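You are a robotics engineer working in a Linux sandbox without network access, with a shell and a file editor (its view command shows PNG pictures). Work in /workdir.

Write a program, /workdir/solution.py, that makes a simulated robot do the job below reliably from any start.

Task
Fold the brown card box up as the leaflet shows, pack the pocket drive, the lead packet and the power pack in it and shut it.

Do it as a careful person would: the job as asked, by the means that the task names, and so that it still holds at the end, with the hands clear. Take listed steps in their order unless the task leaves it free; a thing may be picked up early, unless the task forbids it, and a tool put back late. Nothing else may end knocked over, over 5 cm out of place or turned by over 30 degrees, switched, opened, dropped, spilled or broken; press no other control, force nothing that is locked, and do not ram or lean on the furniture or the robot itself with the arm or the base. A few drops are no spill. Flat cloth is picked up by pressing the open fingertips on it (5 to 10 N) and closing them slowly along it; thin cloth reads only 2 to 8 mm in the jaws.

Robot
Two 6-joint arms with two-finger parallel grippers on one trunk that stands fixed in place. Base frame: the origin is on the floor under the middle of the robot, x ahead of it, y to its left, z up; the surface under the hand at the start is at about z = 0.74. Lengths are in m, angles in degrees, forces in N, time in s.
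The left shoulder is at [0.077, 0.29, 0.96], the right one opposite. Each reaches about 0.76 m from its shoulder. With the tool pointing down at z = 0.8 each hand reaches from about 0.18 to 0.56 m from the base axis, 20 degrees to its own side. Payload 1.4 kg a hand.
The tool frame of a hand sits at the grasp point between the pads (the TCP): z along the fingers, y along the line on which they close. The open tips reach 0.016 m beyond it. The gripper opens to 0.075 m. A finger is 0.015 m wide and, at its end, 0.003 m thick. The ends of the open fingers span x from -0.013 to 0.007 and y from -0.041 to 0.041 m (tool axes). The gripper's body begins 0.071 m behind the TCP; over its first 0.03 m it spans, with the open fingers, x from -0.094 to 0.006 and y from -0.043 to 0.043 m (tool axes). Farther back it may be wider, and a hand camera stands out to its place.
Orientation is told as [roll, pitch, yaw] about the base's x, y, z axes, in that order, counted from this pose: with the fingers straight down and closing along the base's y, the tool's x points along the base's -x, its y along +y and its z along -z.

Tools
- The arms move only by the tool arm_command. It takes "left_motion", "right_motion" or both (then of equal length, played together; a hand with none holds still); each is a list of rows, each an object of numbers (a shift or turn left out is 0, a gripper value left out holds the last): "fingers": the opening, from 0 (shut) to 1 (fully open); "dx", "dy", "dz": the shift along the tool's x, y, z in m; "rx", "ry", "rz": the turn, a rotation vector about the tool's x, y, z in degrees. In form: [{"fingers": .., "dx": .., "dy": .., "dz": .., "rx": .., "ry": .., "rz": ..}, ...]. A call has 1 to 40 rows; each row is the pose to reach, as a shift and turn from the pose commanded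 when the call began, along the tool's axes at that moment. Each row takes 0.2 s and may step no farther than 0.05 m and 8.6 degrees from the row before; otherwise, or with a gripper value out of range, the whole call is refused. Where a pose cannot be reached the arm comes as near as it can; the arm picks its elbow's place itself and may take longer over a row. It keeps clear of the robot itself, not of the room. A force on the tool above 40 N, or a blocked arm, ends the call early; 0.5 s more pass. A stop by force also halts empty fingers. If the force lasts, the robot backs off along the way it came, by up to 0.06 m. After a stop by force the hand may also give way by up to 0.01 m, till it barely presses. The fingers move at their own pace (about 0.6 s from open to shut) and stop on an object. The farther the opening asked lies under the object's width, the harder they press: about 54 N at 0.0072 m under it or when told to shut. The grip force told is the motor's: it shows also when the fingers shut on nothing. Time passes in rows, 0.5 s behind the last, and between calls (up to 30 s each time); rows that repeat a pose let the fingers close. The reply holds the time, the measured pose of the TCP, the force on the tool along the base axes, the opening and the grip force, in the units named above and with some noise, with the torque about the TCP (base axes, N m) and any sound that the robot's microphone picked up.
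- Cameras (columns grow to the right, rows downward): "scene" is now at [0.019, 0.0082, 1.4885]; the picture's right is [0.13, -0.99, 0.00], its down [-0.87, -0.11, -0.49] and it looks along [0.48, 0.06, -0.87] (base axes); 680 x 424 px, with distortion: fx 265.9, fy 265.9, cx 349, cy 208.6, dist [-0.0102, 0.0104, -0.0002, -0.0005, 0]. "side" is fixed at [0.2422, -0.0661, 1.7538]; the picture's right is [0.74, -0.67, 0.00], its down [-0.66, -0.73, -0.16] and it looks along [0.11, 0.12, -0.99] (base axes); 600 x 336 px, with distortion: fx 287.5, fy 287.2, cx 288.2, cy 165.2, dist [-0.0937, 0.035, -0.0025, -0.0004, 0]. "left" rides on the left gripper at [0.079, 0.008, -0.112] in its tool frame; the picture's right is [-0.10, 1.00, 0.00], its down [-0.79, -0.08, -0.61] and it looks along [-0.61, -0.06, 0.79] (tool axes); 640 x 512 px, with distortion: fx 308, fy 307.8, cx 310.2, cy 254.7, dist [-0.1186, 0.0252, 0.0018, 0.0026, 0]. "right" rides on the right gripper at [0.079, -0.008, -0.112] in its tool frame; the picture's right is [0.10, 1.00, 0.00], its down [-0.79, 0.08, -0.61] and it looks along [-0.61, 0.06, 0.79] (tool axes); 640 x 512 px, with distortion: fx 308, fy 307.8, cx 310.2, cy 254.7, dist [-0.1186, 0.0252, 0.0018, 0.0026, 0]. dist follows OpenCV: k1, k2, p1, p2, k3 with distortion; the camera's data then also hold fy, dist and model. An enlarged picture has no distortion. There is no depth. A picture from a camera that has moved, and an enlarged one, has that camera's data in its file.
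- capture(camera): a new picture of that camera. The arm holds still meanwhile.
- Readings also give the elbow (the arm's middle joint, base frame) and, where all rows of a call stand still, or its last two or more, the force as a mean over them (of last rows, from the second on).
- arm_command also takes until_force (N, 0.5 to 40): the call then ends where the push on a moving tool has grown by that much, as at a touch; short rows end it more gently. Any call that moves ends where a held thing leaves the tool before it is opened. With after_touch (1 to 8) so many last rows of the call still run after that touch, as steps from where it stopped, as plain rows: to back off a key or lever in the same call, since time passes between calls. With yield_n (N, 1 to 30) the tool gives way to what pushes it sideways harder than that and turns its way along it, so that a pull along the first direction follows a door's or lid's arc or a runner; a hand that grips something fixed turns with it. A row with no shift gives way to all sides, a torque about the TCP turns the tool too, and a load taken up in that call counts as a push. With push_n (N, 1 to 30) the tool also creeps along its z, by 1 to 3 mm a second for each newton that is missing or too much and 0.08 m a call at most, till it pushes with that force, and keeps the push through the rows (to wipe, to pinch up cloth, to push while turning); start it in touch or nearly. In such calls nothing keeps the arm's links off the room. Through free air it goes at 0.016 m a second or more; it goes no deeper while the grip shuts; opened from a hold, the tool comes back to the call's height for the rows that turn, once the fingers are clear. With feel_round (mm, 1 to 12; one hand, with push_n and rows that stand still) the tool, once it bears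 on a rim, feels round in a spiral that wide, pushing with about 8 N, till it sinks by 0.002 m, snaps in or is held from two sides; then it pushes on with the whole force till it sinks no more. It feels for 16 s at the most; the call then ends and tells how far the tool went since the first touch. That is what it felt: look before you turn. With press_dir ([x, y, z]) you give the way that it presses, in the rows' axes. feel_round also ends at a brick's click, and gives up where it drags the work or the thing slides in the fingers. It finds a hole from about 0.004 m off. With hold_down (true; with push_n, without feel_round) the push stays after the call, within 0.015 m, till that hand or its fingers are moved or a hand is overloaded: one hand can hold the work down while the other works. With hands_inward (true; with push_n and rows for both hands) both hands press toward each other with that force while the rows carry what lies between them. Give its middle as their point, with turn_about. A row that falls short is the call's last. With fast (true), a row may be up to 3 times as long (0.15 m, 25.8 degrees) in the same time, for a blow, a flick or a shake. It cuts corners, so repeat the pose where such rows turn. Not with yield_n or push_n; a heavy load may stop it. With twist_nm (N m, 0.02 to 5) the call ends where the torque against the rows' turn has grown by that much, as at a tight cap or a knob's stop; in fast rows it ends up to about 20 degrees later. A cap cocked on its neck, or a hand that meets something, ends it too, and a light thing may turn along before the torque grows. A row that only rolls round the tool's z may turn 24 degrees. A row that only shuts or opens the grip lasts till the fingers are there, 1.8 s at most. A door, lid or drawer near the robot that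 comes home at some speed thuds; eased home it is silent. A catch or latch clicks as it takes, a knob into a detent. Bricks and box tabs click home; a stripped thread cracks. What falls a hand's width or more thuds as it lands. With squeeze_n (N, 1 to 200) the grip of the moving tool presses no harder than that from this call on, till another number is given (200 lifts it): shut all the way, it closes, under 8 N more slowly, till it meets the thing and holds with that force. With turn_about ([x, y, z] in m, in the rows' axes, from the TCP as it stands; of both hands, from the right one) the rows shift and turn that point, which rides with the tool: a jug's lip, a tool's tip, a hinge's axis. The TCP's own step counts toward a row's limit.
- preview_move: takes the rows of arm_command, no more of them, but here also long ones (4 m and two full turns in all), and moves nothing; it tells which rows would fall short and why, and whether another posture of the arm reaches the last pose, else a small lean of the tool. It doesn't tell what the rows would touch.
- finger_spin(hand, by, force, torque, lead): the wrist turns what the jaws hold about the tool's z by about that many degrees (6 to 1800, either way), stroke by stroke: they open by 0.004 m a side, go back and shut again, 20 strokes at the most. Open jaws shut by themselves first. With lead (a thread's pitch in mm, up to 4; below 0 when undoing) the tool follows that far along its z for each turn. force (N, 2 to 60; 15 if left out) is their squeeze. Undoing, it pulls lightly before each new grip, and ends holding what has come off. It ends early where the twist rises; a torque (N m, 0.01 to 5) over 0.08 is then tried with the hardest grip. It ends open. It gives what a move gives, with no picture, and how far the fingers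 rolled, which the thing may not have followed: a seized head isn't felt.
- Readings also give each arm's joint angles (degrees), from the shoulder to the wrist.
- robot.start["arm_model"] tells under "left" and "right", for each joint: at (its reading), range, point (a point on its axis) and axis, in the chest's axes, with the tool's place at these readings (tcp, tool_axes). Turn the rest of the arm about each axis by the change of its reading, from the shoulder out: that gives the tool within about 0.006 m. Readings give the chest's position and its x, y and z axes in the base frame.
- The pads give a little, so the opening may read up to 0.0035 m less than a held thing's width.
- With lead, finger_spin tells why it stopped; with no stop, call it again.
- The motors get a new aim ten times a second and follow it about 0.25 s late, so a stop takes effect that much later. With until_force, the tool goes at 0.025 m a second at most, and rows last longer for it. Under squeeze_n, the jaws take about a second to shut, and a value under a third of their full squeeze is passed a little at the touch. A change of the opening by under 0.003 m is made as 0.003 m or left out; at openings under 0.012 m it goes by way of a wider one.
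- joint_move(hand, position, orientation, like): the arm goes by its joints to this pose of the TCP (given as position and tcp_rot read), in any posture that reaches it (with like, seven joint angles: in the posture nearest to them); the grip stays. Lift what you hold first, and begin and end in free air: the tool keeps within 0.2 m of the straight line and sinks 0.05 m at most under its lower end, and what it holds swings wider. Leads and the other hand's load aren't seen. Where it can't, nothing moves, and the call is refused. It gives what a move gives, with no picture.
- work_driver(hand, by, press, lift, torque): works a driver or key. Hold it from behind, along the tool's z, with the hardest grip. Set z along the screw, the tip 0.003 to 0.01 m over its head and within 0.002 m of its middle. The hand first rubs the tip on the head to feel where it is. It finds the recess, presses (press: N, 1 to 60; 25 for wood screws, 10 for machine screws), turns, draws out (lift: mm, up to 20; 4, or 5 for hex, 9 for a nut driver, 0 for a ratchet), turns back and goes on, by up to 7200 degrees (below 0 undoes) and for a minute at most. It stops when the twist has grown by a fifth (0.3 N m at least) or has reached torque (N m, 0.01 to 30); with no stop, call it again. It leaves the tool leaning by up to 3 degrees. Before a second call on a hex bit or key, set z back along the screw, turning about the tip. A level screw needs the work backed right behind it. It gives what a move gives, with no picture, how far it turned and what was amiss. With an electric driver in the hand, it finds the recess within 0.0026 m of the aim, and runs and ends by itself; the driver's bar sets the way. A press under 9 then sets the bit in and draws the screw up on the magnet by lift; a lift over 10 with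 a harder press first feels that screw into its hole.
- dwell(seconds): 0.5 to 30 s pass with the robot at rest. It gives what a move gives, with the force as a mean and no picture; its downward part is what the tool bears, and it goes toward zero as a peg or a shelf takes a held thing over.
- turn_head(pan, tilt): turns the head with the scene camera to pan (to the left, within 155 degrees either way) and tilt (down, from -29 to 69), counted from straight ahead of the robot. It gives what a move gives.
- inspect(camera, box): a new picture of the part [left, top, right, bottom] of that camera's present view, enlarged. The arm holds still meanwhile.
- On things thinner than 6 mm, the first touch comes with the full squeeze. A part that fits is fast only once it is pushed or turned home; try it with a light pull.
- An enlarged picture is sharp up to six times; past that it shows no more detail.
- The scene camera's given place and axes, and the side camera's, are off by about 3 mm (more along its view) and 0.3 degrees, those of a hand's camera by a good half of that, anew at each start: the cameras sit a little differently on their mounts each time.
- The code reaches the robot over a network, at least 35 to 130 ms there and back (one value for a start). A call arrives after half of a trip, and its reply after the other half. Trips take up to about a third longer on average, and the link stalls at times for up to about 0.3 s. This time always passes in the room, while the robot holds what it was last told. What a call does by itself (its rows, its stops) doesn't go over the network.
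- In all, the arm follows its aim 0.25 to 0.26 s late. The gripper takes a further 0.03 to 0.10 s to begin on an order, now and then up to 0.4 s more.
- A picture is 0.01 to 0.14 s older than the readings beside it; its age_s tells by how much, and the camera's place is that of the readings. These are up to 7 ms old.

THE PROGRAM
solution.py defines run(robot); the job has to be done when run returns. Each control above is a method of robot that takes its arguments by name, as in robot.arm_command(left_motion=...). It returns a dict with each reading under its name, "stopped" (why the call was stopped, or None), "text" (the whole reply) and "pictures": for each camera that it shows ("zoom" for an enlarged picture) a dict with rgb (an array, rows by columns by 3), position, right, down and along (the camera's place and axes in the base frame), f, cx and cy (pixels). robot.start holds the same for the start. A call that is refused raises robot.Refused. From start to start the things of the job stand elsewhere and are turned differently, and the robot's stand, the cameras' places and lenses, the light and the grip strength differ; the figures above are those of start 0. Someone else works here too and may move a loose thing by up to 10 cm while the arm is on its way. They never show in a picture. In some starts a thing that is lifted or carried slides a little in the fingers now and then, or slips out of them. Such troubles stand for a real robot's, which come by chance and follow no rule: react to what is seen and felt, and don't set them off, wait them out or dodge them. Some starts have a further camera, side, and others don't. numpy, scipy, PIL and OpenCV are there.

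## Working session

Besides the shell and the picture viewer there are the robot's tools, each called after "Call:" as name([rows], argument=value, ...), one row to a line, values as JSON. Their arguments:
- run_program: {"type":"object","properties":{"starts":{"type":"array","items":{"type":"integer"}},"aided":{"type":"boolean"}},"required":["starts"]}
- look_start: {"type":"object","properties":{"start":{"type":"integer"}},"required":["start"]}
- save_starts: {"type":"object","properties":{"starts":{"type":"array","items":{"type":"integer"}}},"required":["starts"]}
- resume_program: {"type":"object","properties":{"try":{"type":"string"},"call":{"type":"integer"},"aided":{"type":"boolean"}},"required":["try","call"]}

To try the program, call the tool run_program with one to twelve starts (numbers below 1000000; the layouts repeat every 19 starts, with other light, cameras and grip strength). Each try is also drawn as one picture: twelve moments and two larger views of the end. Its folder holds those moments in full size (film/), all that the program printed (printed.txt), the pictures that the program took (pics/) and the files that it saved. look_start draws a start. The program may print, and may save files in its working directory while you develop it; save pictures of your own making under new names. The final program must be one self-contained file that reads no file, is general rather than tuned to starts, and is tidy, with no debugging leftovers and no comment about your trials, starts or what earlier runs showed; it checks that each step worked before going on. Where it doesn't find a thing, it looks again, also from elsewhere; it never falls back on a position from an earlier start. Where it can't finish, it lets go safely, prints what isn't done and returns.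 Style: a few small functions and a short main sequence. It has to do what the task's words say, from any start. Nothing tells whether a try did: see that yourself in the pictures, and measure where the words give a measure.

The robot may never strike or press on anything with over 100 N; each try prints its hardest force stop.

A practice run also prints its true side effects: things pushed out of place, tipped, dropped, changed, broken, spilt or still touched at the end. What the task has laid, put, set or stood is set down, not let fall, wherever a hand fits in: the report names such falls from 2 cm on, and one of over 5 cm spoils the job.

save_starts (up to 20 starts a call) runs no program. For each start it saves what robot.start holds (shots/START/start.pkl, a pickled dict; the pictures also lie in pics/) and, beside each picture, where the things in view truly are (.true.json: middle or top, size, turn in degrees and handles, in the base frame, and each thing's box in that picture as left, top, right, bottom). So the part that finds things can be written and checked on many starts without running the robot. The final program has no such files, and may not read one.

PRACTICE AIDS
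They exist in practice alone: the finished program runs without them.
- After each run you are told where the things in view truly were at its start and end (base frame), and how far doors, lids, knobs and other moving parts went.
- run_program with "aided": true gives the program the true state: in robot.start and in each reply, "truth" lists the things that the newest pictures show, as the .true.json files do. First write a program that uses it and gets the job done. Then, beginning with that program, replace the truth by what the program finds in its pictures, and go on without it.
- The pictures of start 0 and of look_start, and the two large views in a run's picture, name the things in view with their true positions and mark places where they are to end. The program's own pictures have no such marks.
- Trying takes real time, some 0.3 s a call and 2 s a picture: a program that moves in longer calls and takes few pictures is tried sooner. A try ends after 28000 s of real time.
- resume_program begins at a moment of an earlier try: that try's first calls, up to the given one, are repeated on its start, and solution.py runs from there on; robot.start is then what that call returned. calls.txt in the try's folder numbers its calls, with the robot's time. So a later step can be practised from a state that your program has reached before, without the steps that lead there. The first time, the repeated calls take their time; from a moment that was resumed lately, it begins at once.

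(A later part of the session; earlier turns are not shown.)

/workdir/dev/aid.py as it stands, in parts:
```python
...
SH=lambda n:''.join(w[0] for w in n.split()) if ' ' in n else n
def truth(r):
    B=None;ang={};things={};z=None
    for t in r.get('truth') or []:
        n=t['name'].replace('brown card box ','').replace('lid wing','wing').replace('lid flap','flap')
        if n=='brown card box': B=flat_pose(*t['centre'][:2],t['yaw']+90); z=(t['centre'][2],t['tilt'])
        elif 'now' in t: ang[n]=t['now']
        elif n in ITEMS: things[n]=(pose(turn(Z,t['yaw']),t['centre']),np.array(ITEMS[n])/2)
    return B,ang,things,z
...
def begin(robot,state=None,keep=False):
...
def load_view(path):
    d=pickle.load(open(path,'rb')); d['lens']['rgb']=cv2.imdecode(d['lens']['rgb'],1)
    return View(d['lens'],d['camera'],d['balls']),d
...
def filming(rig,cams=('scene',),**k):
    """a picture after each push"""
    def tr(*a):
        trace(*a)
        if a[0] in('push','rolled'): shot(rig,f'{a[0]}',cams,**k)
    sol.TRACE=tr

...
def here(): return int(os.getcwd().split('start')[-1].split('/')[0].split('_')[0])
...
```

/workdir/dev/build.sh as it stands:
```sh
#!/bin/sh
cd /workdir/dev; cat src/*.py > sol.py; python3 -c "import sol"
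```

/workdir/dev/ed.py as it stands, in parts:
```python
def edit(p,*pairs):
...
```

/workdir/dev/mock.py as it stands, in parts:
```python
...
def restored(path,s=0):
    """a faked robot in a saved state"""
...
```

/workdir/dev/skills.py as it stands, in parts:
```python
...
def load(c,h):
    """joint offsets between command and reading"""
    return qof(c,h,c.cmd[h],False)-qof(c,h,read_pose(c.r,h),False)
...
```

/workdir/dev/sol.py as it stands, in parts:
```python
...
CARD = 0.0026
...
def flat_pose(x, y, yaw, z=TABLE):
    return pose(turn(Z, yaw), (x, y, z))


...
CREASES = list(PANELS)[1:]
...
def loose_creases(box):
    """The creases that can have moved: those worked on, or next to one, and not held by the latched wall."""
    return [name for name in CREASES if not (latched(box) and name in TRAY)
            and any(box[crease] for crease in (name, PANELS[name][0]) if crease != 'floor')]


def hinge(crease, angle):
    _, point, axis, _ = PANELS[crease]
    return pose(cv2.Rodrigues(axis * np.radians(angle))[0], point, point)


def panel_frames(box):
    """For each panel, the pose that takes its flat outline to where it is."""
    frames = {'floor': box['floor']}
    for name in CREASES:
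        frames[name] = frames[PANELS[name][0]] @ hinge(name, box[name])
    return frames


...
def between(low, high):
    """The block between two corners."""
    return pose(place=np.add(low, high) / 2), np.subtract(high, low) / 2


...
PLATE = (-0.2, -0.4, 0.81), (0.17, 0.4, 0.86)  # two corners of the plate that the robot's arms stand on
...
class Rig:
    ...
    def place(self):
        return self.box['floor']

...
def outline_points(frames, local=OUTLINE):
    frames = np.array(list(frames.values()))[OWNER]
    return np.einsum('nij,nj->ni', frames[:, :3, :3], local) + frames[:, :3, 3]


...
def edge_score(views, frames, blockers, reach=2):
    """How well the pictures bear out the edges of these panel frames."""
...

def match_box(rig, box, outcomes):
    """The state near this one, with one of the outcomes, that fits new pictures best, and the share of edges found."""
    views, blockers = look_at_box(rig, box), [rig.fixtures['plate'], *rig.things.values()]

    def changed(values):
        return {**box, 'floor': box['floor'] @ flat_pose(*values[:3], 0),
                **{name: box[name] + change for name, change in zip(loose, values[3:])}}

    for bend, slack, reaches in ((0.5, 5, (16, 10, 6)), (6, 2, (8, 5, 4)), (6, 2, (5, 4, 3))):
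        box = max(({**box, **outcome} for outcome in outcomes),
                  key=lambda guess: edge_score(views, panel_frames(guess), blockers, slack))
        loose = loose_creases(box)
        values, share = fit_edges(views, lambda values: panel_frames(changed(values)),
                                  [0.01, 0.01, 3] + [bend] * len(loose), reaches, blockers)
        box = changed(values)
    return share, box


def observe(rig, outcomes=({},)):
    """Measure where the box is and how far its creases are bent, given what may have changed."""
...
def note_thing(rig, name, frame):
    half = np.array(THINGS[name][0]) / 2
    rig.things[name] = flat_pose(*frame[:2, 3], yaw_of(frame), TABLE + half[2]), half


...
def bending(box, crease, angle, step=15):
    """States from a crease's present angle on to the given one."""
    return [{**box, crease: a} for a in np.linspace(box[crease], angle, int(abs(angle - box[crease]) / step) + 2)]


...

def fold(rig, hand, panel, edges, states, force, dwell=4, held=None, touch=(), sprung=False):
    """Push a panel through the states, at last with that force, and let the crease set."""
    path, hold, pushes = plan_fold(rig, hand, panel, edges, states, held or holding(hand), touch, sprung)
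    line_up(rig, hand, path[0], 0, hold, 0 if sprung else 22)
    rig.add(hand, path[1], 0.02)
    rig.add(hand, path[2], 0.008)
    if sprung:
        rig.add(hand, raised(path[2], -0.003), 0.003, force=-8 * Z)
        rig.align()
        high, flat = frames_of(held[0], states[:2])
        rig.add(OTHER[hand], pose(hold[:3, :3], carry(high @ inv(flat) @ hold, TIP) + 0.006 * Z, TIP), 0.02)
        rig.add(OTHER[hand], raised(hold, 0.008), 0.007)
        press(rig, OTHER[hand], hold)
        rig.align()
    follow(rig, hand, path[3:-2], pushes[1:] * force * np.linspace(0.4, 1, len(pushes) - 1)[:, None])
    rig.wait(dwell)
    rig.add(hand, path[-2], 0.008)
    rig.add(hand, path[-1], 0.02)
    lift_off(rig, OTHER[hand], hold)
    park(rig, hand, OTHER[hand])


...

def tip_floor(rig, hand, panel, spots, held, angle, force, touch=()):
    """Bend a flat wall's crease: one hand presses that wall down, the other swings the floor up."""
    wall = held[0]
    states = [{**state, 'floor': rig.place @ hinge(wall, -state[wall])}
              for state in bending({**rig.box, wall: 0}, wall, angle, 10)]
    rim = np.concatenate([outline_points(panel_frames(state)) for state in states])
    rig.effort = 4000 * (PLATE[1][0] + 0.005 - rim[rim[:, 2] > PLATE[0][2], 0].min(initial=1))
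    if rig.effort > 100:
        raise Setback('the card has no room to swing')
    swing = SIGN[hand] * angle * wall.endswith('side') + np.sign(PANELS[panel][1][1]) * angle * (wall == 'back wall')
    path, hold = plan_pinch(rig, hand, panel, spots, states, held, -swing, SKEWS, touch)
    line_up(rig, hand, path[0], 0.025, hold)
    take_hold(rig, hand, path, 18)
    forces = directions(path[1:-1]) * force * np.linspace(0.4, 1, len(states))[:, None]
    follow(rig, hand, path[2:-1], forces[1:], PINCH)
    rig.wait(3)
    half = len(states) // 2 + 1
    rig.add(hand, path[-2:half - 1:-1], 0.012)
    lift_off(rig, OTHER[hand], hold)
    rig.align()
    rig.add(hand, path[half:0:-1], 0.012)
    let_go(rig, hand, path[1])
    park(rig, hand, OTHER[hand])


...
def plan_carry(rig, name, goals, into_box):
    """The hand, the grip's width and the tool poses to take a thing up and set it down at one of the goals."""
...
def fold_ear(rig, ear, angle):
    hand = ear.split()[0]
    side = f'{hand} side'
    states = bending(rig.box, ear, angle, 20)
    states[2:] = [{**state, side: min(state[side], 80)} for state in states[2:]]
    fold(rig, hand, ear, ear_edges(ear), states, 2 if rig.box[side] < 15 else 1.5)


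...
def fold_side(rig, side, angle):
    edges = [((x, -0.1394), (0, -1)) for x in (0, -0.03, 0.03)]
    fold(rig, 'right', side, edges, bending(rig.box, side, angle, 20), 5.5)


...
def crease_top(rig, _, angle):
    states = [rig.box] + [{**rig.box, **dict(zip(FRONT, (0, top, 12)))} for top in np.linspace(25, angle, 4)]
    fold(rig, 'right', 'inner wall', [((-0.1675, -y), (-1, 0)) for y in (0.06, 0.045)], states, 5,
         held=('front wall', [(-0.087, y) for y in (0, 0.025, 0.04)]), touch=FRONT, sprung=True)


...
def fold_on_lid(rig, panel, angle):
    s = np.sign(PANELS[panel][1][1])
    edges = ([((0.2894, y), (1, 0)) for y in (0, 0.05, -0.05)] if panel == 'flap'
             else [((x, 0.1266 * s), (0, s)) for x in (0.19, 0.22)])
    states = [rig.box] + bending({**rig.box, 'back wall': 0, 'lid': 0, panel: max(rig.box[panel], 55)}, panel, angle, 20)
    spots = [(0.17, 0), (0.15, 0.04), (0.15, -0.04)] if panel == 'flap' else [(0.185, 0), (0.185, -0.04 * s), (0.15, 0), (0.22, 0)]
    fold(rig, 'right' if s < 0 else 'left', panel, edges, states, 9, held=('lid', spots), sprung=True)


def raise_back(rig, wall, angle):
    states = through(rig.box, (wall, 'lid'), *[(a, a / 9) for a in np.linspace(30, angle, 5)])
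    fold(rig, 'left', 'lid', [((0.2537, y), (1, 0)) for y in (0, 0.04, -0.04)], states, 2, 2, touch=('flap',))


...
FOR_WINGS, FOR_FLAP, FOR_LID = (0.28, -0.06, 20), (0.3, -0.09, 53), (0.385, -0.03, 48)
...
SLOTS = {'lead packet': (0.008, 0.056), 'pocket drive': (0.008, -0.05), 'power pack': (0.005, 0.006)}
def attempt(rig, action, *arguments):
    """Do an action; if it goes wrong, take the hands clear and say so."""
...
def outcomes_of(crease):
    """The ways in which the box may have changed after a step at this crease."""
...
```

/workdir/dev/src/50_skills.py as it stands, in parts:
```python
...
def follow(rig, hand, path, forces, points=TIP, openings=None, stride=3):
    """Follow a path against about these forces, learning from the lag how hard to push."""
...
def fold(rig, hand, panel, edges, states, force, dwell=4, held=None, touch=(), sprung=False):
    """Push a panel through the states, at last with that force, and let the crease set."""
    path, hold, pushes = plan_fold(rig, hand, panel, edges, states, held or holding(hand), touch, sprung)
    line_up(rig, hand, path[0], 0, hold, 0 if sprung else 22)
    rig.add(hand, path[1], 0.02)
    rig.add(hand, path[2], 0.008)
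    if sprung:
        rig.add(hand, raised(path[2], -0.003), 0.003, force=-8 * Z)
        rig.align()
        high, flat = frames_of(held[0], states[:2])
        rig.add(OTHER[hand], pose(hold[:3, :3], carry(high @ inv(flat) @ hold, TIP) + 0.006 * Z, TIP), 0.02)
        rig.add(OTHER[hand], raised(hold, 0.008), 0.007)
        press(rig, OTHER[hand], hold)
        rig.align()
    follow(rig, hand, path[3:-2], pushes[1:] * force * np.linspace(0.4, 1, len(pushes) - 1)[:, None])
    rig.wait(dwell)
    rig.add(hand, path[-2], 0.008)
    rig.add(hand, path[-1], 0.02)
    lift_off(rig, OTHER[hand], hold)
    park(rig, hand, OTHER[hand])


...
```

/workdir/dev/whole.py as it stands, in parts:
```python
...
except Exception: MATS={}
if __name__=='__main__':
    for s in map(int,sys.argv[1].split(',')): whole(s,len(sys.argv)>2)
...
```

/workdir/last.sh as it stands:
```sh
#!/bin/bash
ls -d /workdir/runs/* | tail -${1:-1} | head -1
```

View /tmp/a.png

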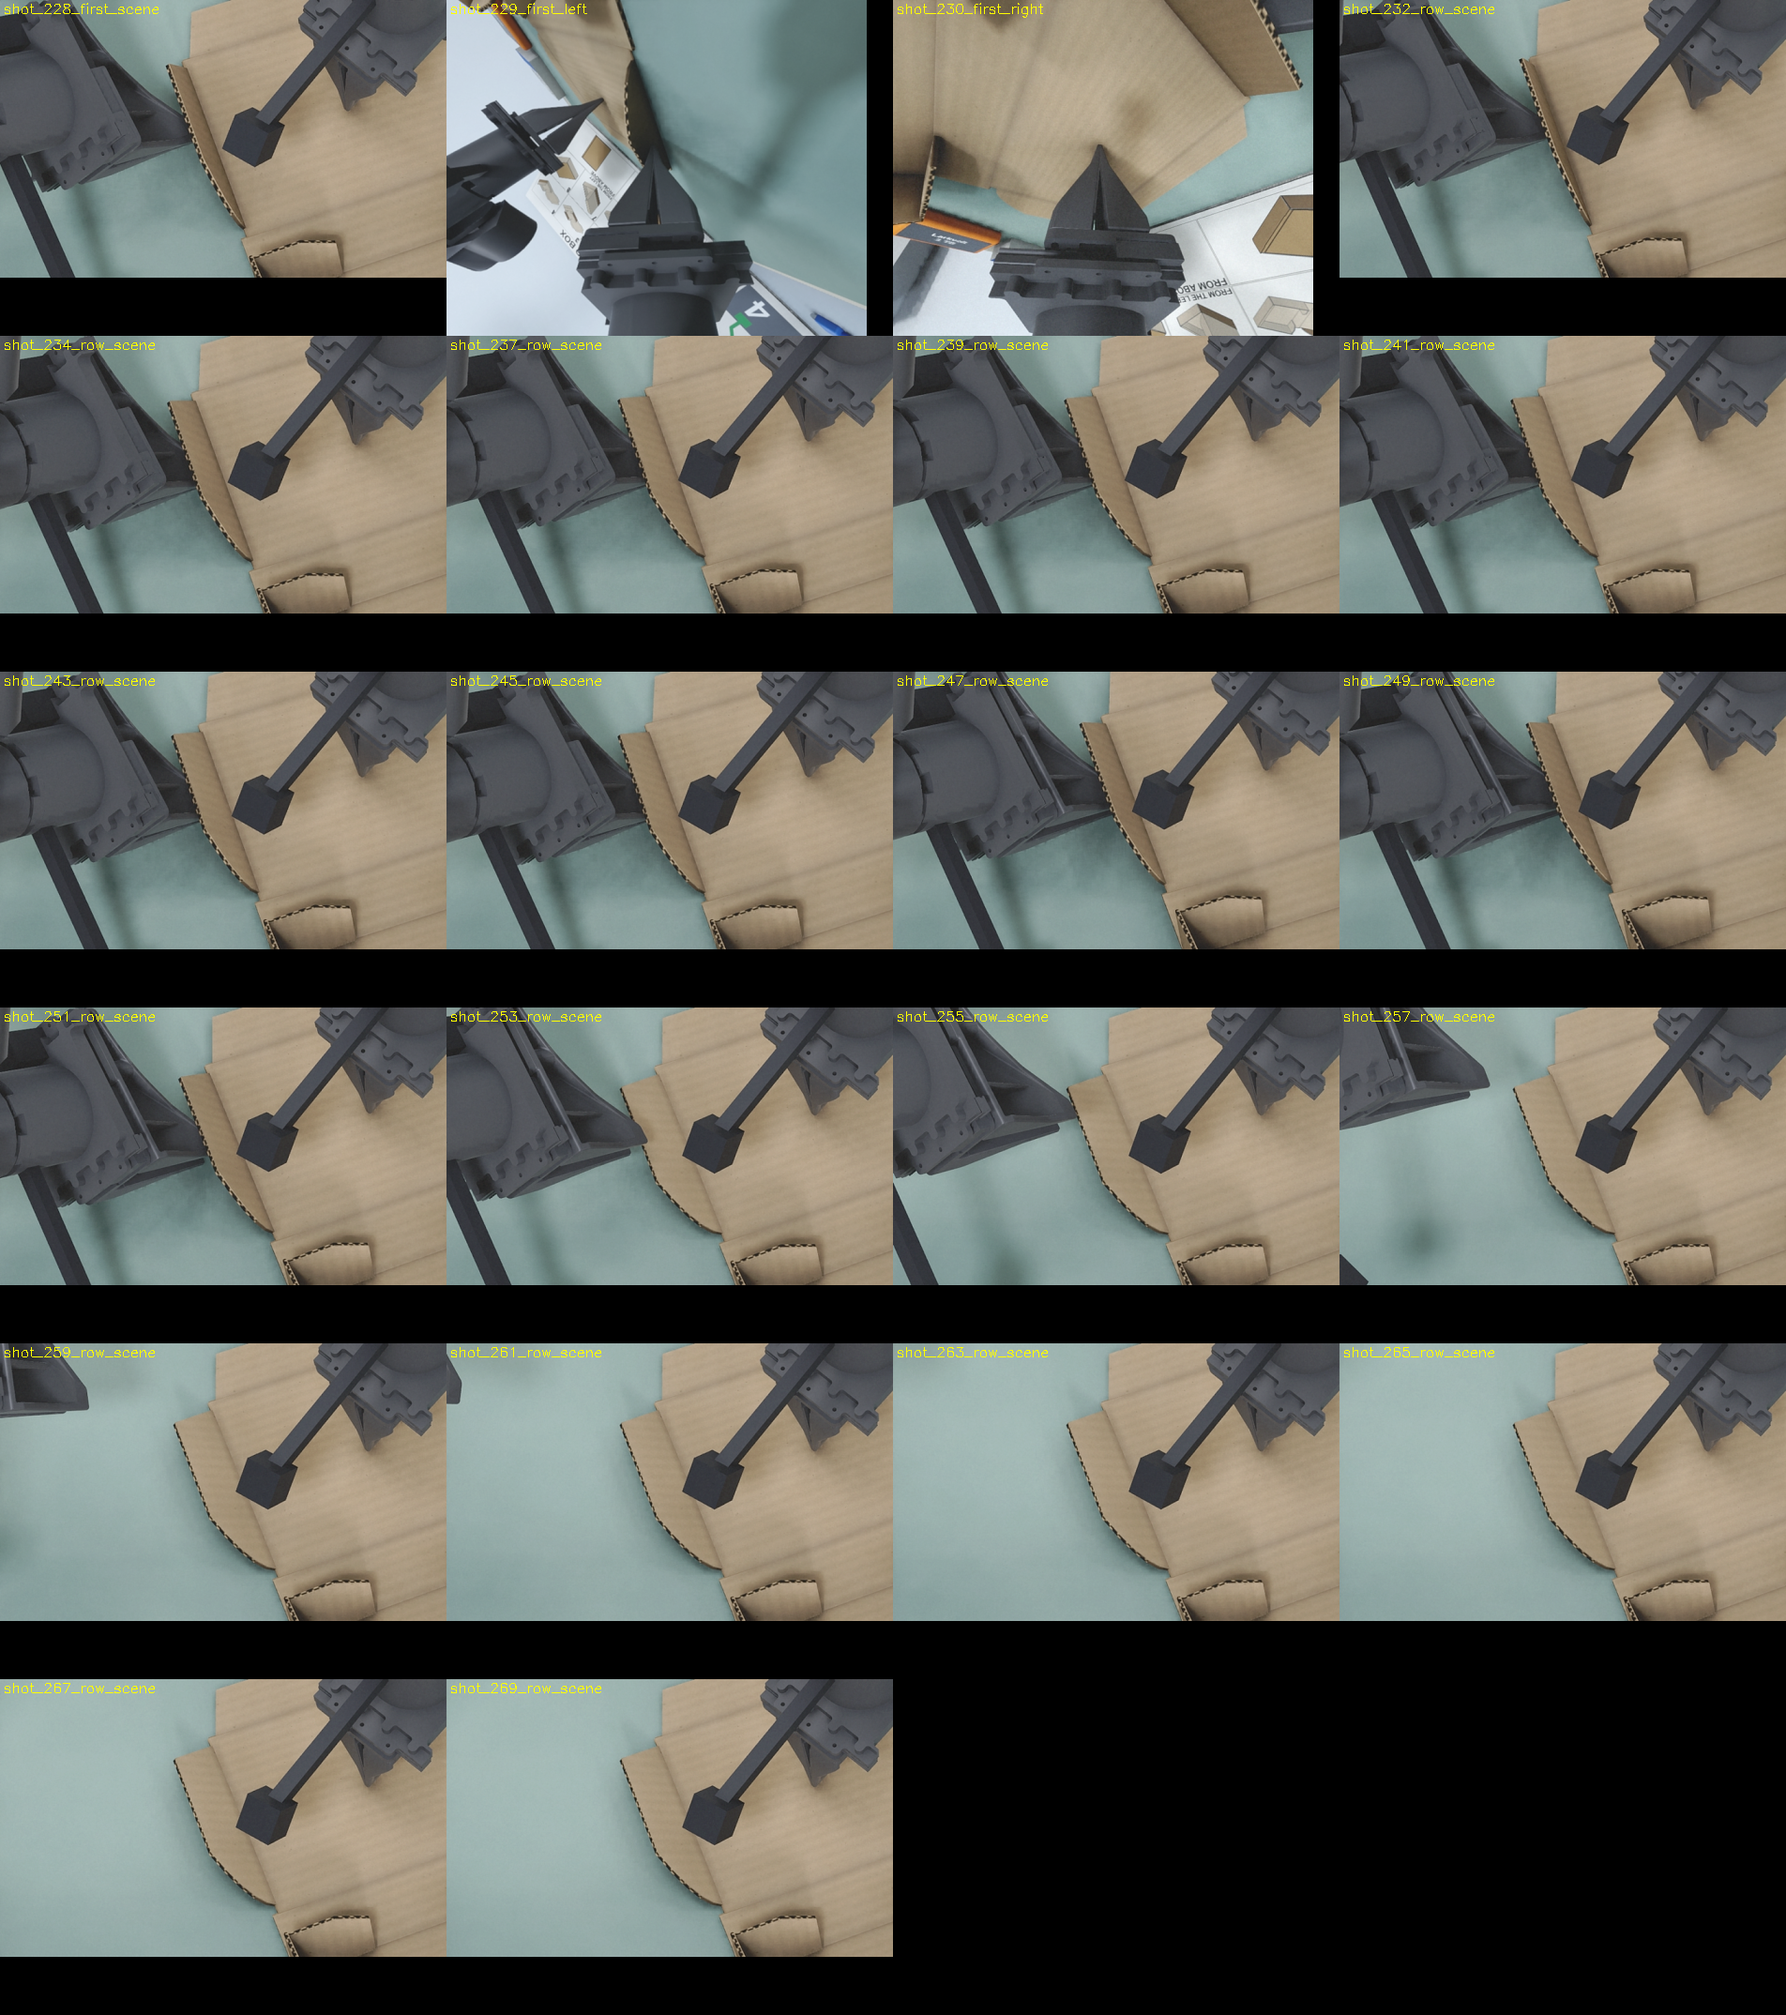

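```bash
cd /workdir; python - <<'E'
import sys; sys.path.insert(0,'dev'); from ed import edit
edit('50_skills.py',("    follow(rig, hand, path[3:-2], pushes[1:] * force * np.linspace(0.4, 1, len(pushes) - 1)[:, None])\n",
"    forces = pushes[1:] * force * np.linspace(0.65 if sprung else 0.4, 1, len(pushes) - 1)[:, None]\n    follow(rig, hand, path[3:-2], forces, stride=1 if sprung else 3)\n"))
E
sh dev/build.sh; cat > solution.py <<'E'
import os; os.environ['OMP_NUM_THREADS']='1'
import sys,contextlib; sys.path.insert(0,'/workdir/dev')
from aid import *
import aid
@logged
def run(robot):
    rig=begin(robot,{50:'/workdir/runs/074_start50/state_225.pkl'}[here()],keep=True)
    aid.VERBOSE=True
    filming(rig,centre=(0.17,0.0,0.02),half=0.13)
    attempt(rig,fold_on_lid,'left wing',153); observe(rig,outcomes_of('left wing'))
    attempt(rig,take_step,FOR_WINGS,fold_on_lid,'right wing',157); observe(rig,outcomes_of('right wing'))
    attempt(rig,take_step,FOR_FLAP,fold_on_lid,'flap',124); observe(rig,outcomes_of('flap'))
E
echo ok
```

```text
ok
```

Call:
resume_program(try="074_start50", call=225, aided=true)

```text
start 50: the program ran to its end; ended at 669 s after 70 calls; force stops 0; side effects: none; picture: runs/076_start50/film.png
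truly, at the start (base frame, m): brown card box middle [0.329, 0.049, 0.741], turned -72.0 degrees; pocket drive middle [0.26, -0.175, 0.748], turned -33.0 degrees; brown card box inside top [0.33, 0.05, 0.743], turned -72.0 degrees; lead packet middle [0.534, -0.116, 0.751], turned -37.0 degrees; power pack middle [0.423, 0.257, 0.753], turned 178.0 degrees; brown card box left side middle [0.292, 0.161, 0.741], turned to 0.0 degrees (shut 90.0, open 0.0); brown card box right front ear middle [0.273, -0.094, 0.741], turned to -0.0 degrees (shut 90.0, open 0.0); brown card box right side middle [0.366, -0.063, 0.741], turned to 0.0 degrees (shut 90.0, open 0.0); brown card box left back ear middle [0.382, 0.191, 0.741], turned to 0.0 degrees (shut 90.0, open 0.0); brown card box left front ear middle [0.199, 0.13, 0.741], turned to -0.0 degrees (shut 90.0, open 0.0); brown card box back wall middle [0.42, 0.079, 0.741], turned to -0.0 degrees (shut 90.0, open 0.0); brown card box front wall middle [0.238, 0.019, 0.741], turned to -0.0 degrees (shut 90.0, open 0.0); brown card box wall top middle [0.214, 0.011, 0.741], turned to -0.0 degrees (shut 90.0, open 0.0); brown card box right back ear middle [0.456, -0.033, 0.741], turned to 0.0 degrees (shut 90.0, open 0.0); brown card box inner wall middle [0.191, 0.004, 0.741], turned to 0.0 degrees (shut 90.0, open 0.0); brown card box left lid wing middle [0.474, 0.211, 0.741], turned to 0.0 degrees (shut 90.0, open 0.0)
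truly, at the end (base frame, m): brown card box middle [0.277, -0.07, 0.741], turned -37.0 degrees; pocket drive middle [0.447, -0.193, 0.748], turned 0.0 degrees; brown card box inside top [0.278, -0.069, 0.743], turned -37.0 degrees; lead packet middle [0.564, -0.196, 0.751], turned 1.0 degrees; power pack middle [0.292, 0.295, 0.753], turned -180.0 degrees; brown card box left lid wing middle [0.316, 0.133, 0.774], turned to 90.7 degrees (shut 90.0, open 0.0); brown card box wall top middle [0.234, -0.127, 0.785], turned to 87.5 degrees (shut 90.0, open 0.0); blue usb lead middle [0.355, 0.365, 0.743]; brown card box lid flap middle [0.431, 0.132, 0.785], turned to 76.5 degrees (shut 90.0, open 0.0); brown card box right side middle [0.353, -0.129, 0.763], turned to 89.8 degrees (shut 90.0, open 0.0); brown card box front wall middle [0.232, -0.129, 0.763], turned to 89.3 degrees (shut 90.0, open 0.0); blue usb plug middle [0.2, 0.378, 0.744], turned -90.0 degrees; brown card box inner wall middle [0.236, -0.123, 0.764], turned to 91.5 degrees (shut 90.0, open 0.0); red usb lead middle [0.355, 0.407, 0.743]; red usb plug middle [0.2, 0.42, 0.744], turned -90.0 degrees; brown card box lid middle [0.389, 0.077, 0.758], turned to -0.4 degrees (shut 90.0, open 0.0)
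truly, parts that move: brown card box left side turns from 90 (shut) to 0 (open) degrees: 0 at the start, 0 to 89.9 on the way, 88.9 at the end; brown card box right front ear turns from 90 (shut) to 0 (open) degrees: -0 at the start, -0 to 89.5 on the way, 89.5 at the end; brown card box right side turns from 90 (shut) to 0 (open) degrees: 0 at the start, 0 to 89.8 on the way, 89.8 at the end; brown card box left back ear turns from 90 (shut) to 0 (open) degrees: 0 at the start, 0 to 90 on the way, 90 at the end; brown card box left front ear turns from 90 (shut) to 0 (open) degrees: -0 at the start, -0 to -0 on the way, -0 at the end; brown card box back wall turns from 90 (shut) to 0 (open) degrees: -0 at the start, -0 to 20.5 on the way, 4 at the end; brown card box front wall turns from 90 (shut) to 0 (open) degrees: -0 at the start, -0 to 89.3 on the way, 89.3 at the end; brown card box wall top turns from 90 (shut) to 0 (open) degrees: -0 at the start, -0 to 87.6 on the way, 87.5 at the end
```

```bash
cd /workdir; cat > /tmp/lg.sh <<'E'
cut -c1-220 $1/log.txt | sed -E 's/ (fw|iw|lfe|rfe|ls|rs|wt|lbe|rbe)=[0-9]+//g; s/ box \[.*//' 
E
sh /tmp/lg.sh $(./last.sh)
```

```text
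  plan l lw 80 up -34,76 cam -92,-16 tip 190,107,4 | up -16,6 cam -47,87 tip 185,0,3
   push 0 [ 3.  -0.6  1.6] [ 0.  -4.8  3.4] 0.00
228 push: TRUE bw=20 lw=50
   push 1 [ 2.6 -0.9  2. ] [ 0.6 -6.4  2. ] 0.00
230 push: TRUE bw=20 lw=67
   push 2 [ 2.1 -0.3  0.9] [ 1.  -7.4  0. ] 0.00
232 push: TRUE bw=20 lw=94
   push 3 [-2.6  1.5 -2.2] [ 1.5 -7.6 -2.5] 0.00
234 push: TRUE bw=20 lw=118
   push 4 [-2.2  1.  -1.6] [ 0.9 -5.8 -5.2] 0.00
236 push: TRUE bw=20 lw=137
   push 5 [-2.5 -0.7 -0.1] [ 0.5 -3.4 -7.5] 0.00
238 push: TRUE bw=20 lw=154
   push 5 [-2.3 -0.6  0.1] [-0.  -3.7 -7.6] 0.00
240 push: TRUE bw=20 lw=155
245 SEEN 0.86 bw=17 flap=3 lw=95 rw=4 at [282.6 -43.9] 21.6 TRUE lw=91
bring 8 [280.   -8.7] 20.0
  plan l ls 0 up 0,0 cam -100,1 tip 36,113,21 | False
250 SEEN 0.87 bw=19 flap=3 lw=95 rw=4 at [278.  -10.2] 19.8 TRUE lw=91
  plan r rw 76 up -26,-72 cam -96,11 tip 220,-107,4 | up 0,0 cam -100,0 tip 185,0,2
   push 0 [ 1.3 -3.8  1.8] [0.  4.8 3.4] 0.00
253 push: TRUE bw=20 lw=91 rw=53
   push 1 [1.2 0.2 1.6] [-0.3  3.9  3.6] 0.00
255 push: TRUE bw=20 lw=91 rw=62
   push 2 [1.5 2.4 2.1] [-0.1  4.6  2.3] 0.00
257 push: TRUE bw=20 lw=91 rw=73
   push 3 [ 0.6 -1.2  0.1] [0.5 5.7 0.4] 0.00
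259 push: TRUE bw=20 lw=91 rw=102
   push 4 [-0.2 -1.2 -2. ] [ 0.5  4.7 -1.6] 0.00
261 push: TRUE bw=20 lw=91 rw=116
   push 5 [-0.  -1.4 -1.2] [ 0.5  3.3 -4.4] 0.00
263 push: TRUE bw=20 lw=91 rw=133
   push 6 [-0.7  1.   0.7] [ 0.4  1.  -6.4] 0.00
265 push: TRUE bw=20 lw=91 rw=152
   push 6 [-0.6  0.3  1.2] [ 0.2  1.3 -6.2] 0.00
267 push: TRUE bw=20 lw=91 rw=155
272 SEEN 0.89 bw=17 flap=3 lw=94 rw=88 at [276.6  -8.5] 19.3 TRUE lw=91
bring 3 [275.  -68.7] 53.0
  plan r rs 0 up 0,0 cam -98,-19 tip 40,-108,21 | False
277 SEEN 0.83 bw=18 lw=94 rw=87 at [276.7 -67. ] 52.8 TRUE lw=91
  plan l flap 58 up 61,26 cam -55,82 tip 270,0,3 | up 0,0 cam 39,92 tip 170,0,2
   push 0 [ 2.9  0.6 -0. ] [-4.8  0.   3.4] 0.00
280 push: TRUE bw=4 flap=58 lw=91 rw=89
   push 1 [-1.9  0.3  3.7] [-4.9  0.5  2.9] 0.00
282 push: TRUE bw=4 flap=62 lw=91 rw=89
   push 2 [-1.1 -0.6  3.1] [-5.8  0.7  2.5] 0.00
284 push: TRUE bw=4 flap=87 lw=91 rw=89
   push 3 [ 5.5 -2.8 -3.5] [-5.9  0.7  1.3] 0.00
286 push: TRUE bw=4 flap=118 lw=91 rw=89
   push 4 [ 4.8 -3.1 -1.8] [-4.1  0.2 -1.8] 0.00
288 push: TRUE bw=4 flap=133 lw=91 rw=89
   push 4 [ 4.3 -2.7 -1.7] [-3.3 -0.3 -2.2] 0.00
290 push: TRUE bw=4 flap=132 lw=91 rw=89
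295 SEEN 0.71 flap=105 lw=93 lid=17 rw=89 at [276.4 -67.9] 52.7 TRUE flap=76 lid=-0
```

```bash
cd /workdir
python - <<'E'
import sys; sys.path.insert(0,'dev'); from ed import edit
edit('50_skills.py',("""    forces = pushes[1:] * force * np.linspace(0.65 if sprung else 0.4, 1, len(pushes) - 1)[:, None]
    follow(rig, hand, path[3:-2], forces, stride=1 if sprung else 3)
""","""    follow(rig, hand, path[3:-2], pushes[1:] * np.linspace(*forces, len(pushes) - 1)[:, None], stride=1 if sprung else 3)
"""),
('''def fold(rig, hand, panel, edges, states, force, dwell=4, held=None, touch=(), sprung=False):
    """Push a panel through the states, at last with that force, and let the crease set."""''',
'''def fold(rig, hand, panel, edges, states, forces, dwell=4, held=None, touch=(), sprung=False):
    """Push a panel through the states, with a first and a last force, and let the crease set."""'''),
('''def tip_floor(rig, hand, panel, spots, held, angle, force, touch=()):
    """Bend a flat wall's crease: one hand presses that wall down, the other swings the floor up."""
    wall = held[0]
    states = [{**state, 'floor': rig.place @ hinge(wall, -state[wall])}
              for state in bending({**rig.box, wall: 0}, wall, angle, 10)]
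    rim = np.concatenate([outline_points(panel_frames(state)) for state in states])
    rig.effort = 4000 * (PLATE[1][0] + 0.005 - rim[rim[:, 2] > PLATE[0][2], 0].min(initial=1))
''','''def tipping(box, wall, angle):
    """States in which a wall lies flat while the floor swings up round its crease."""
    return [{**state, 'floor': box['floor'] @ hinge(wall, -state[wall])} for state in bending({**box, wall: 0}, wall, angle, 10)]


def room_to_swing(states):
    """How far the raised card stays from the robot's plate."""
    rim = np.concatenate([outline_points(panel_frames(state)) for state in states])
    return rim[rim[:, 2] > PLATE[0][2], 0].min(initial=1) - PLATE[1][0]


def tip_floor(rig, hand, panel, spots, held, angle, force, touch=()):
    """Bend a flat wall's crease: one hand presses that wall down, the other swings the floor up."""
    wall = held[0]
    states = tipping(rig.box, wall, angle)
    rig.effort = 4000 * (0.005 - room_to_swing(states))
'''))
edit('60_main.py',("states, 2 if rig.box[side] < 15 else 1.5)","states, (0.8, 2) if rig.box[side] < 15 else (0.6, 1.5))"),
("angle, 20), 5.5)","angle, 20), (2.2, 5.5))"),
("for y in (0.06, 0.045)], states, 5,","for y in (0.06, 0.045)], states, (2.5, 5),"),
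("""    fold(rig, 'right' if s < 0 else 'left', panel, edges, states, 9, held=('lid', spots), sprung=True)""",
"""    rig.effort = 160 * (room_to_swing(tipping(rig.box, 'back wall', 20)) < 0.003)
    fold(rig, 'right' if s < 0 else 'left', panel, edges, states, (6, 7), held=('lid', spots), sprung=True)"""),
("states, 2, 2, touch=('flap',))","states, (0.8, 2), 2, touch=('flap',))"))
edit('40_vision.py',("""    for bend, slack, reaches in ((0.5, 5, (16, 10, 6)), (6, 2, (8, 5, 4)), (6, 2, (5, 4, 3))):
        box = max(({**box, **outcome} for outcome in outcomes),
                  key=lambda guess: edge_score(views, panel_frames(guess), blockers, slack))
        loose = loose_creases(box)
""","""    def likeliest(changes, doubt=0):
        return {**box, **max(changes, key=lambda change: edge_score(views, panel_frames({**box, **change}), blockers, slack)
                             - doubt * bool(change))}

    for bend, slack, sweep, reaches in ((0.5, 5, False, (16, 10, 6)), (6, 2, True, (8, 5, 4)), (6, 2, False, (5, 4, 3))):
        box = likeliest(outcomes)
        loose = loose_creases(box)
        for name in loose if sweep else ():
            box = likeliest([{}] + [{name: angle} for angle in range(0, 118, 3)], DOUBT)
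"""),
("def match_box(rig, box, outcomes):","DOUBT = 6\n\n\ndef match_box(rig, box, outcomes):"))
E
sh dev/build.sh
cat > dev/replay_obs.py <<'E'
"""re-run match_box on saved views: python dev/replay_obs.py RUN [from to]"""
import os; os.environ['OMP_NUM_THREADS']='1'
import sys,re,time; sys.path.insert(0,'/workdir/dev')
from aid import *
import sol
cv2.setNumThreads(1)
def cases(run):
    L=open(f'runs/{run}/log.txt').read().split('\n'); crease=None
    for i,l in enumerate(L):
        m=re.match(r'(\d+) STEP (.*) (\w+) \d t=',l)
        if m: crease=m[2] if m[3]!='pack' else None
        m=re.match(r'(\d+) SEEN (\S+)',l)
        if m:
            slid=any(x.startswith('bring') for x in L[i-2:i])
            if not any(x.startswith('poor') for x in L[i-1:i]): yield int(m[1]),float(m[2]),None if slid else crease
def replay(run,n,crease):
    vs=[load_view(f'runs/{run}/view_{k:04d}.pkl') for k in range(n-2,n+1)]; d=vs[-1][1]
    rig=type('R',(),dict(fixtures={'plate':between(*PLATE)},things=d['things']))
    sol.look_at_box=lambda *a:[v for v,_ in vs]
    return match_box(rig,d['box'],outcomes_of(crease) if crease else ({},)),truth({'truth':d['truth']})[1]
if __name__=='__main__':
  for run in sys.argv[1].split(','):
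    lo,hi=map(int,sys.argv[2:4]) if len(sys.argv)>2 else (0,9999); T=[]
    for n,old,crease in cases(run):
        if not lo<=n<=hi: continue
        t=time.time(); (share,box),ang=replay(run,n,crease); T.append(time.time()-t); was=pickle.load(open(f'runs/{run}/state_{n}.pkl','rb'))['box']
        diff=[f'{SH(k)} {was[k]:.0f}->{box[k]:.0f}'+(f'(true {ang[k]:.0f})' if k in ang else '') for k in CREASES if abs(box[k]-was[k])>3]
        if diff: print(run,n,crease,f'{old:.2f}->{share:.2f}',*diff,flush=True)
    print(run,len(T),f'{np.mean(T):.1f}s',flush=True)
E
(python dev/replay_obs.py 074_start47,076_start50 > /tmp/r1.txt 2>&1 &  python dev/replay_obs.py 074_start56 > /tmp/r2.txt 2>&1; wait); cat /tmp/r1.txt /tmp/r2.txt
```

```text
074_start47 252 right wing 0.62->0.86 bw 17->6 lid 7->1 lw 91->94 rw 45->90
074_start47 262 right wing 0.62->0.86 lid 17->2 lw 91->95 rw 46->100
074_start47 272 right wing 0.62->0.87 lid 20->1 lw 92->95 rw -0->103
074_start47 282 back wall 0.78->0.81 rw -10->112(true 103)
074_start47 287 None 0.79->0.77 rw -17->102
074_start47 297 right wing 0.61->0.83 bw 18->6 lid 7->2 lw 100->96(true 93) rw 16->102
074_start47 26 3.7s
076_start50 295 None 0.71->0.83 bw -1->7 lid 17->1(true -0) flap 105->75(true 76)
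076_start50 5 4.0s
074_start56 262 right wing 0.62->0.86 lid 15->1 rw 45->92
074_start56 272 right wing 0.60->0.85 lid 20->1 rw -1->102
074_start56 280 back wall 0.77->0.80 rw -2->111
074_start56 291 back wall 0.79->0.82 rw -8->112
074_start56 296 None 0.76->0.80 rw -17->101
074_start56 26 3.7s
```

```bash
cd /workdir; cp dev/sol.py /tmp/sol_snapshot.py; (python dev/replay_obs.py 074_start48,074_start49,074_start50,074_start51,074_start52,074_start53,074_start54,074_start55,074_start58 > /tmp/r1.txt 2>&1 &) ; grep -n "thing power\|power pack\|Setback" runs/074_start54/log.txt | cut -c1-200; grep -n "STEP power pack pack 0" -B3 -A3 runs/074_start54/log.txt | cut -c1-200; grep "^mat" runs/074_start54/log.txt
```

```text
4:  thing power pack True 0.37 [404.7 300.3] -96
15:grip power pack 42.0 41.8
118:  thing power pack True 0.36 [293.4 299.3] 178
119:331 STEP power pack pack 0 t=812
122:Setback: the power pack has moved
124:  thing power pack True 0.32 [221.4 254.3] -0
125:340 STEP power pack pack 1 t=821
126:Setback: no hand has a clear way to the power pack
128:  thing power pack True 0.32 [221.4 254.3] 180
129:347 STEP power pack pack 2 t=828
130:Setback: no hand has a clear way to the power pack
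132:  thing power pack True 0.31 [221.4 254.3] -0
133:354 STEP power pack pack 3 t=836
134:Setback: no hand has a clear way to the power pack
136:  thing power pack True 0.31 [222.4 254.3] 180
137:361 STEP power pack pack 4 t=843
138:Setback: no hand has a clear way to the power pack
140:Setback: the power pack is not in the box
116-329 SEEN 0.84 bw=38 flap=66 fw=90 iw=92 lbe=90 lfe=90 ls=90 lw=98 rbe=85 rfe=90 rs=90 rw=84 wt=87 at [384.1 -10.4] 47.6 TRUE lw=93
117-  thing pocket drive True 0.19 [429.3 -37.2] -132
118-  thing power pack True 0.36 [293.4 299.3] 178
119:331 STEP power pack pack 0 t=812
120-  plan l pp 23 up 0,0 cam 0,100 tip 5,7,8 | False
121-  look pp 0.04 [28.9 31. ] 16
122-Setback: the power pack has moved
mat [ 150.9  644.4 -193.7  302.3]
```

View /workdir/runs/074_start54/film.png

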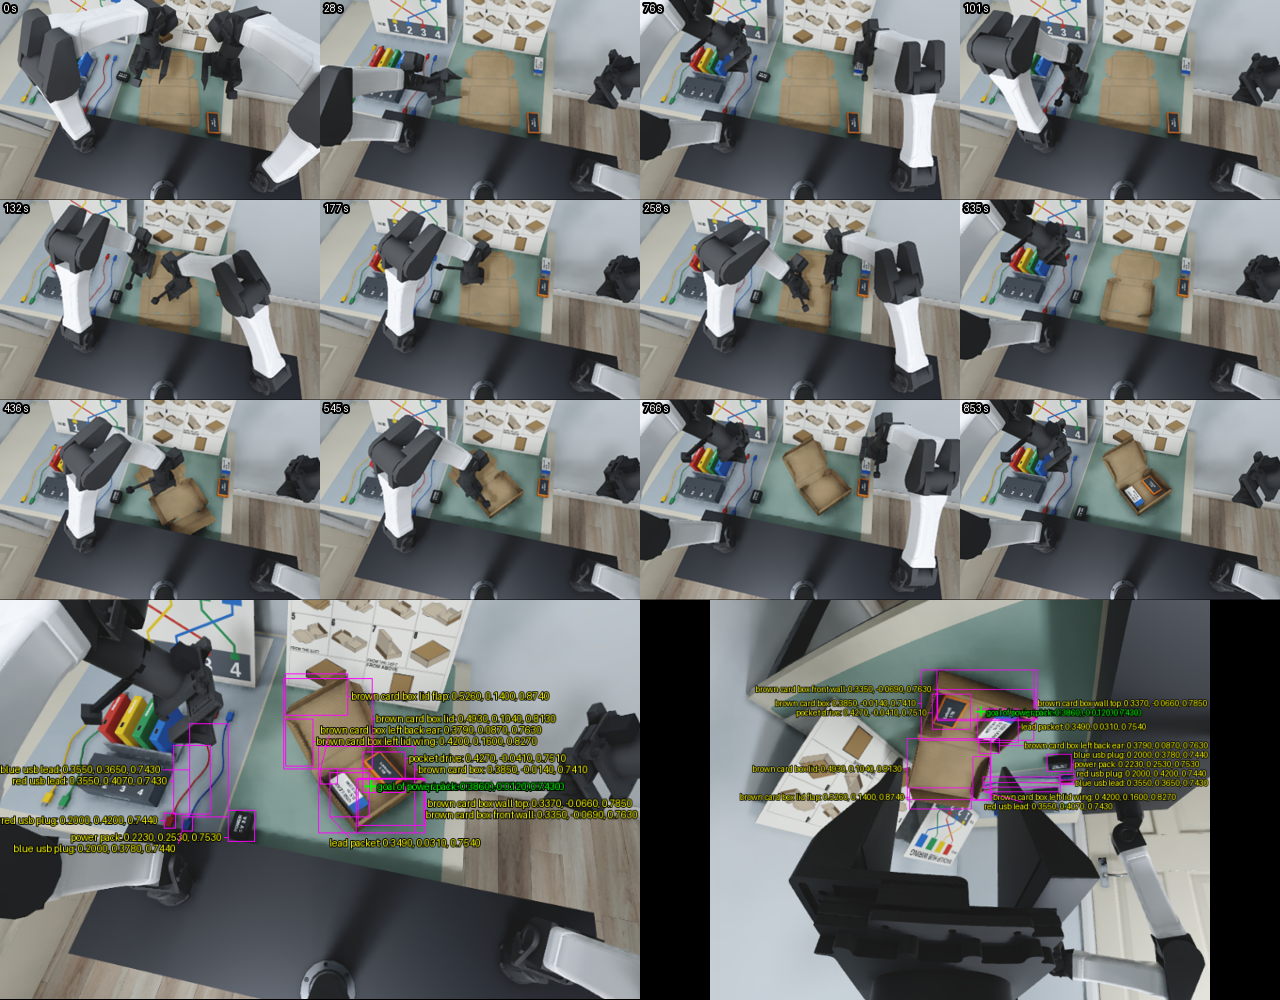

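```bash
cd /workdir; cat > /tmp/g1.py <<'E'
import os; os.environ['OMP_NUM_THREADS']='1'
import sys; sys.path.insert(0,'/workdir/dev')
from mock import *
import sol
rig=restored('runs/074_start54/state_340.pkl',54); sol.TRACE=lambda *a:0
name='power pack'
def c(goals,into):
    rig.effort=0
    try: h,w,p=plan_carry(rig,name,goals,into); return f'{rig.effort:3.0f}{h[0]}{"w" if w>0.05 else " "}'
    except Setback: return '  -  '
for yaw in (0,45,90,135):
    print('yaw',yaw)
    for x in (0.26,0.24,0.22,0.2,0.18):
        row=[];row2=[]
        for y in (0.34,0.3,0.26,0.22,0.18):
            note_thing(rig,name,flat_pose(x,y,yaw))
            row.append(c([rig.place@flat_pose(*SLOTS[name],0,CARD)],True))
            row2.append(c([flat_pose(x+0.06,y,a) for a in (yaw,yaw+45,yaw-45)],False))
        print(x,*row,'|',*row2)
E
time python /tmp/g1.py
```

```text
yaw 0
0.26   -    24lw  23lw  23lw  23lw |  58lw   8l   12l   16l   23lw
0.24   -    33lw  27lw  23lw  23lw |  58lw  12l   16l   18lw  18lw
0.22   -     -     -     -     -   |   -    14l   14l   22l   22l 
0.2   -     -     -     -     -   |   -    16l   16l   17l   21l 
0.18   -     -     -     -     -   |   -    26l   26l   29l   14l 
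yaw 45
0.26   -    25lw  25lw  25lw  25lw |  72lw   4l    4l    4l    6l 
0.24   -    59lw  59lw  55rw  35rw |  69lw   8l    8l    8l    8l 
0.22   -    90lw  90lw  58rw  51rw |  69lw  12l   12l   12l   12l 
0.2   -     -     -     -     -   |   -    20l   20l   20l   20l 
0.18   -     -     -     -     -   |   -     -     -     -     -  
yaw 90
0.26   -    67lw  67lw  67lw  67lw |  40l    2l    0l    0l    0l 
0.24   -    94lw  94lw  94lw  94lw |  40l   11l    4l    0l    0l 
0.22   -    97lw  97lw  94lw  94lw |   -    32lw  32lw  40lw  40lw
0.2   -     -     -     -    94lw |   -    34lw  34lw  35lw  39lw
0.18   -     -     -     -    94lw |   -    44lw  44lw  47lw  32lw
yaw 135
0.26   -    34lw  34lw  34lw  34lw |  54l    4l    7l    7l   15l 
0.24   -    68lw  68lw  68lw  68lw |  51l    8l   12l    8l   18l 
0.22   -    99lw 100lw  99lw  99lw |  51l   12l   14l   12l   23l 
0.2   -     -     -     -     -   |  43l   20l   20l   20l   31l 
0.18   -     -     -     -     -   |   -     -     -     -     -  
real	0m19.639s
user	0m19.306s
sys	0m0.111s
```

```bash
cd /workdir; cat /tmp/r1.txt; grep -l "has moved" runs/06*/log.txt runs/07*/log.txt; python - <<'E'
import sys,glob,re; sys.path.insert(0,'dev')
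from aid import *
for d in sorted(glob.glob('runs/068_*')+glob.glob('runs/074_*')):
    L=open(d+'/log.txt').read()
    a=re.search(r'(\d+) STEP left back ear pry_ear 0',L)
    if not a: continue
    s=pickle.load(open(f'{d}/state_{a[1]}.pkl','rb')); out=[]
    for n in SLOTS:
        b=re.search(rf'(\d+) STEP {n} pack 0',L)
        if b:
            t=pickle.load(open(f'{d}/state_{b[1]}.pkl','rb'))
            out.append(f"{SH(n)} {s['things'][n][0][:2,3]*1e3} {np.linalg.norm((t['things'][n][0]-s['things'][n][0])[:2,3])*1e3:.0f}")
    print(d[5:],*out,re.findall(r'Setback: the (.*) has moved',L))
E
```

```text
runs/064_start20/log.txt
runs/064_start21/log.txt
runs/064_start22/log.txt
runs/064_start24/log.txt
runs/064_start28/log.txt
runs/064_start32/log.txt
runs/068_start41/log.txt
runs/068_start43/log.txt
runs/068_start44/log.txt
runs/068_start45/log.txt
runs/068_start46/log.txt
runs/074_start48/log.txt
runs/074_start51/log.txt
runs/074_start52/log.txt
runs/074_start53/log.txt
runs/074_start54/log.txt
068_start38 []
068_start40 lp [ 441.5 -301. ] 2 pd [ 561.5 -301. ] 1 pp [306.7 189. ] 0 []
068_start41 lp [ 598.9 -344.5] 0 pd [ 475.6 -346.5] 1 pp [334.9 145.5] 0 ['pocket drive']
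068_start42 lp [ 570.  -295.1] 1 pd [ 450.  -296.1] 2 pp [310.9 198.9] 0 []
068_start43 lp [ 572.  -291.4] 1 pd [ 450.  -295.4] 2 pp [295.  194.6] 4 ['pocket drive']
068_start44 ['pocket drive']
068_start45 lp [ 573.  -304.9] 0 pd [ 450.  -302.9] 1 pp [298.  184.1] 0 ['pocket drive']
068_start46 lp [ 567.7 -189.9] 2 pd [ 447.7 -189.9] 3 pp [292.7 300.1] 4 ['power pack', 'power pack', 'power pack', 'power pack', 'power pack']
074_start47 []
074_start48 lp [ 570.  -297.1] 6 pd [ 450.  -297.1] 1 pp [295.  192.9] 1 ['lead packet']
074_start49 lp [ 570.  -296.2] 2 pd [ 450.  -296.2] 2 pp [295.  193.8] 1 []
074_start50 lp [ 564.1 -191.7] 1 pd [ 444.1 -191.7] 2 pp [289.1 298.3] 4 []
074_start51 lp [ 571.  -139.8] 0 pd [ 450.  -141.8] 2 pp [295.  348.2] 9 ['pocket drive']
074_start52 lp [ 570.  -242.5] 1 pd [ 450.  -242.5] 3 pp [295.  247.5] 1 ['pocket drive']
074_start53 lp [ 565.6 -147.4] 4 pd [ 435.6 -147.4] 0 pp [292.6 340.6] 0 ['lead packet']
074_start54 lp [ 566.4 -190.7] 4 pd [ 446.4 -190.7] 2 pp [291.4 299.3] 2 ['power pack']
074_start55 lp [ 563.2 -242.6] 4 pd [ 443.2 -242.6] 3 pp [288.2 247.4] 2 []
074_start56 []
074_start58 lp [ 568.8 -243.7] 4 pd [ 448.8 -243.7] 4 pp [293.8 248.3] 3 []
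```

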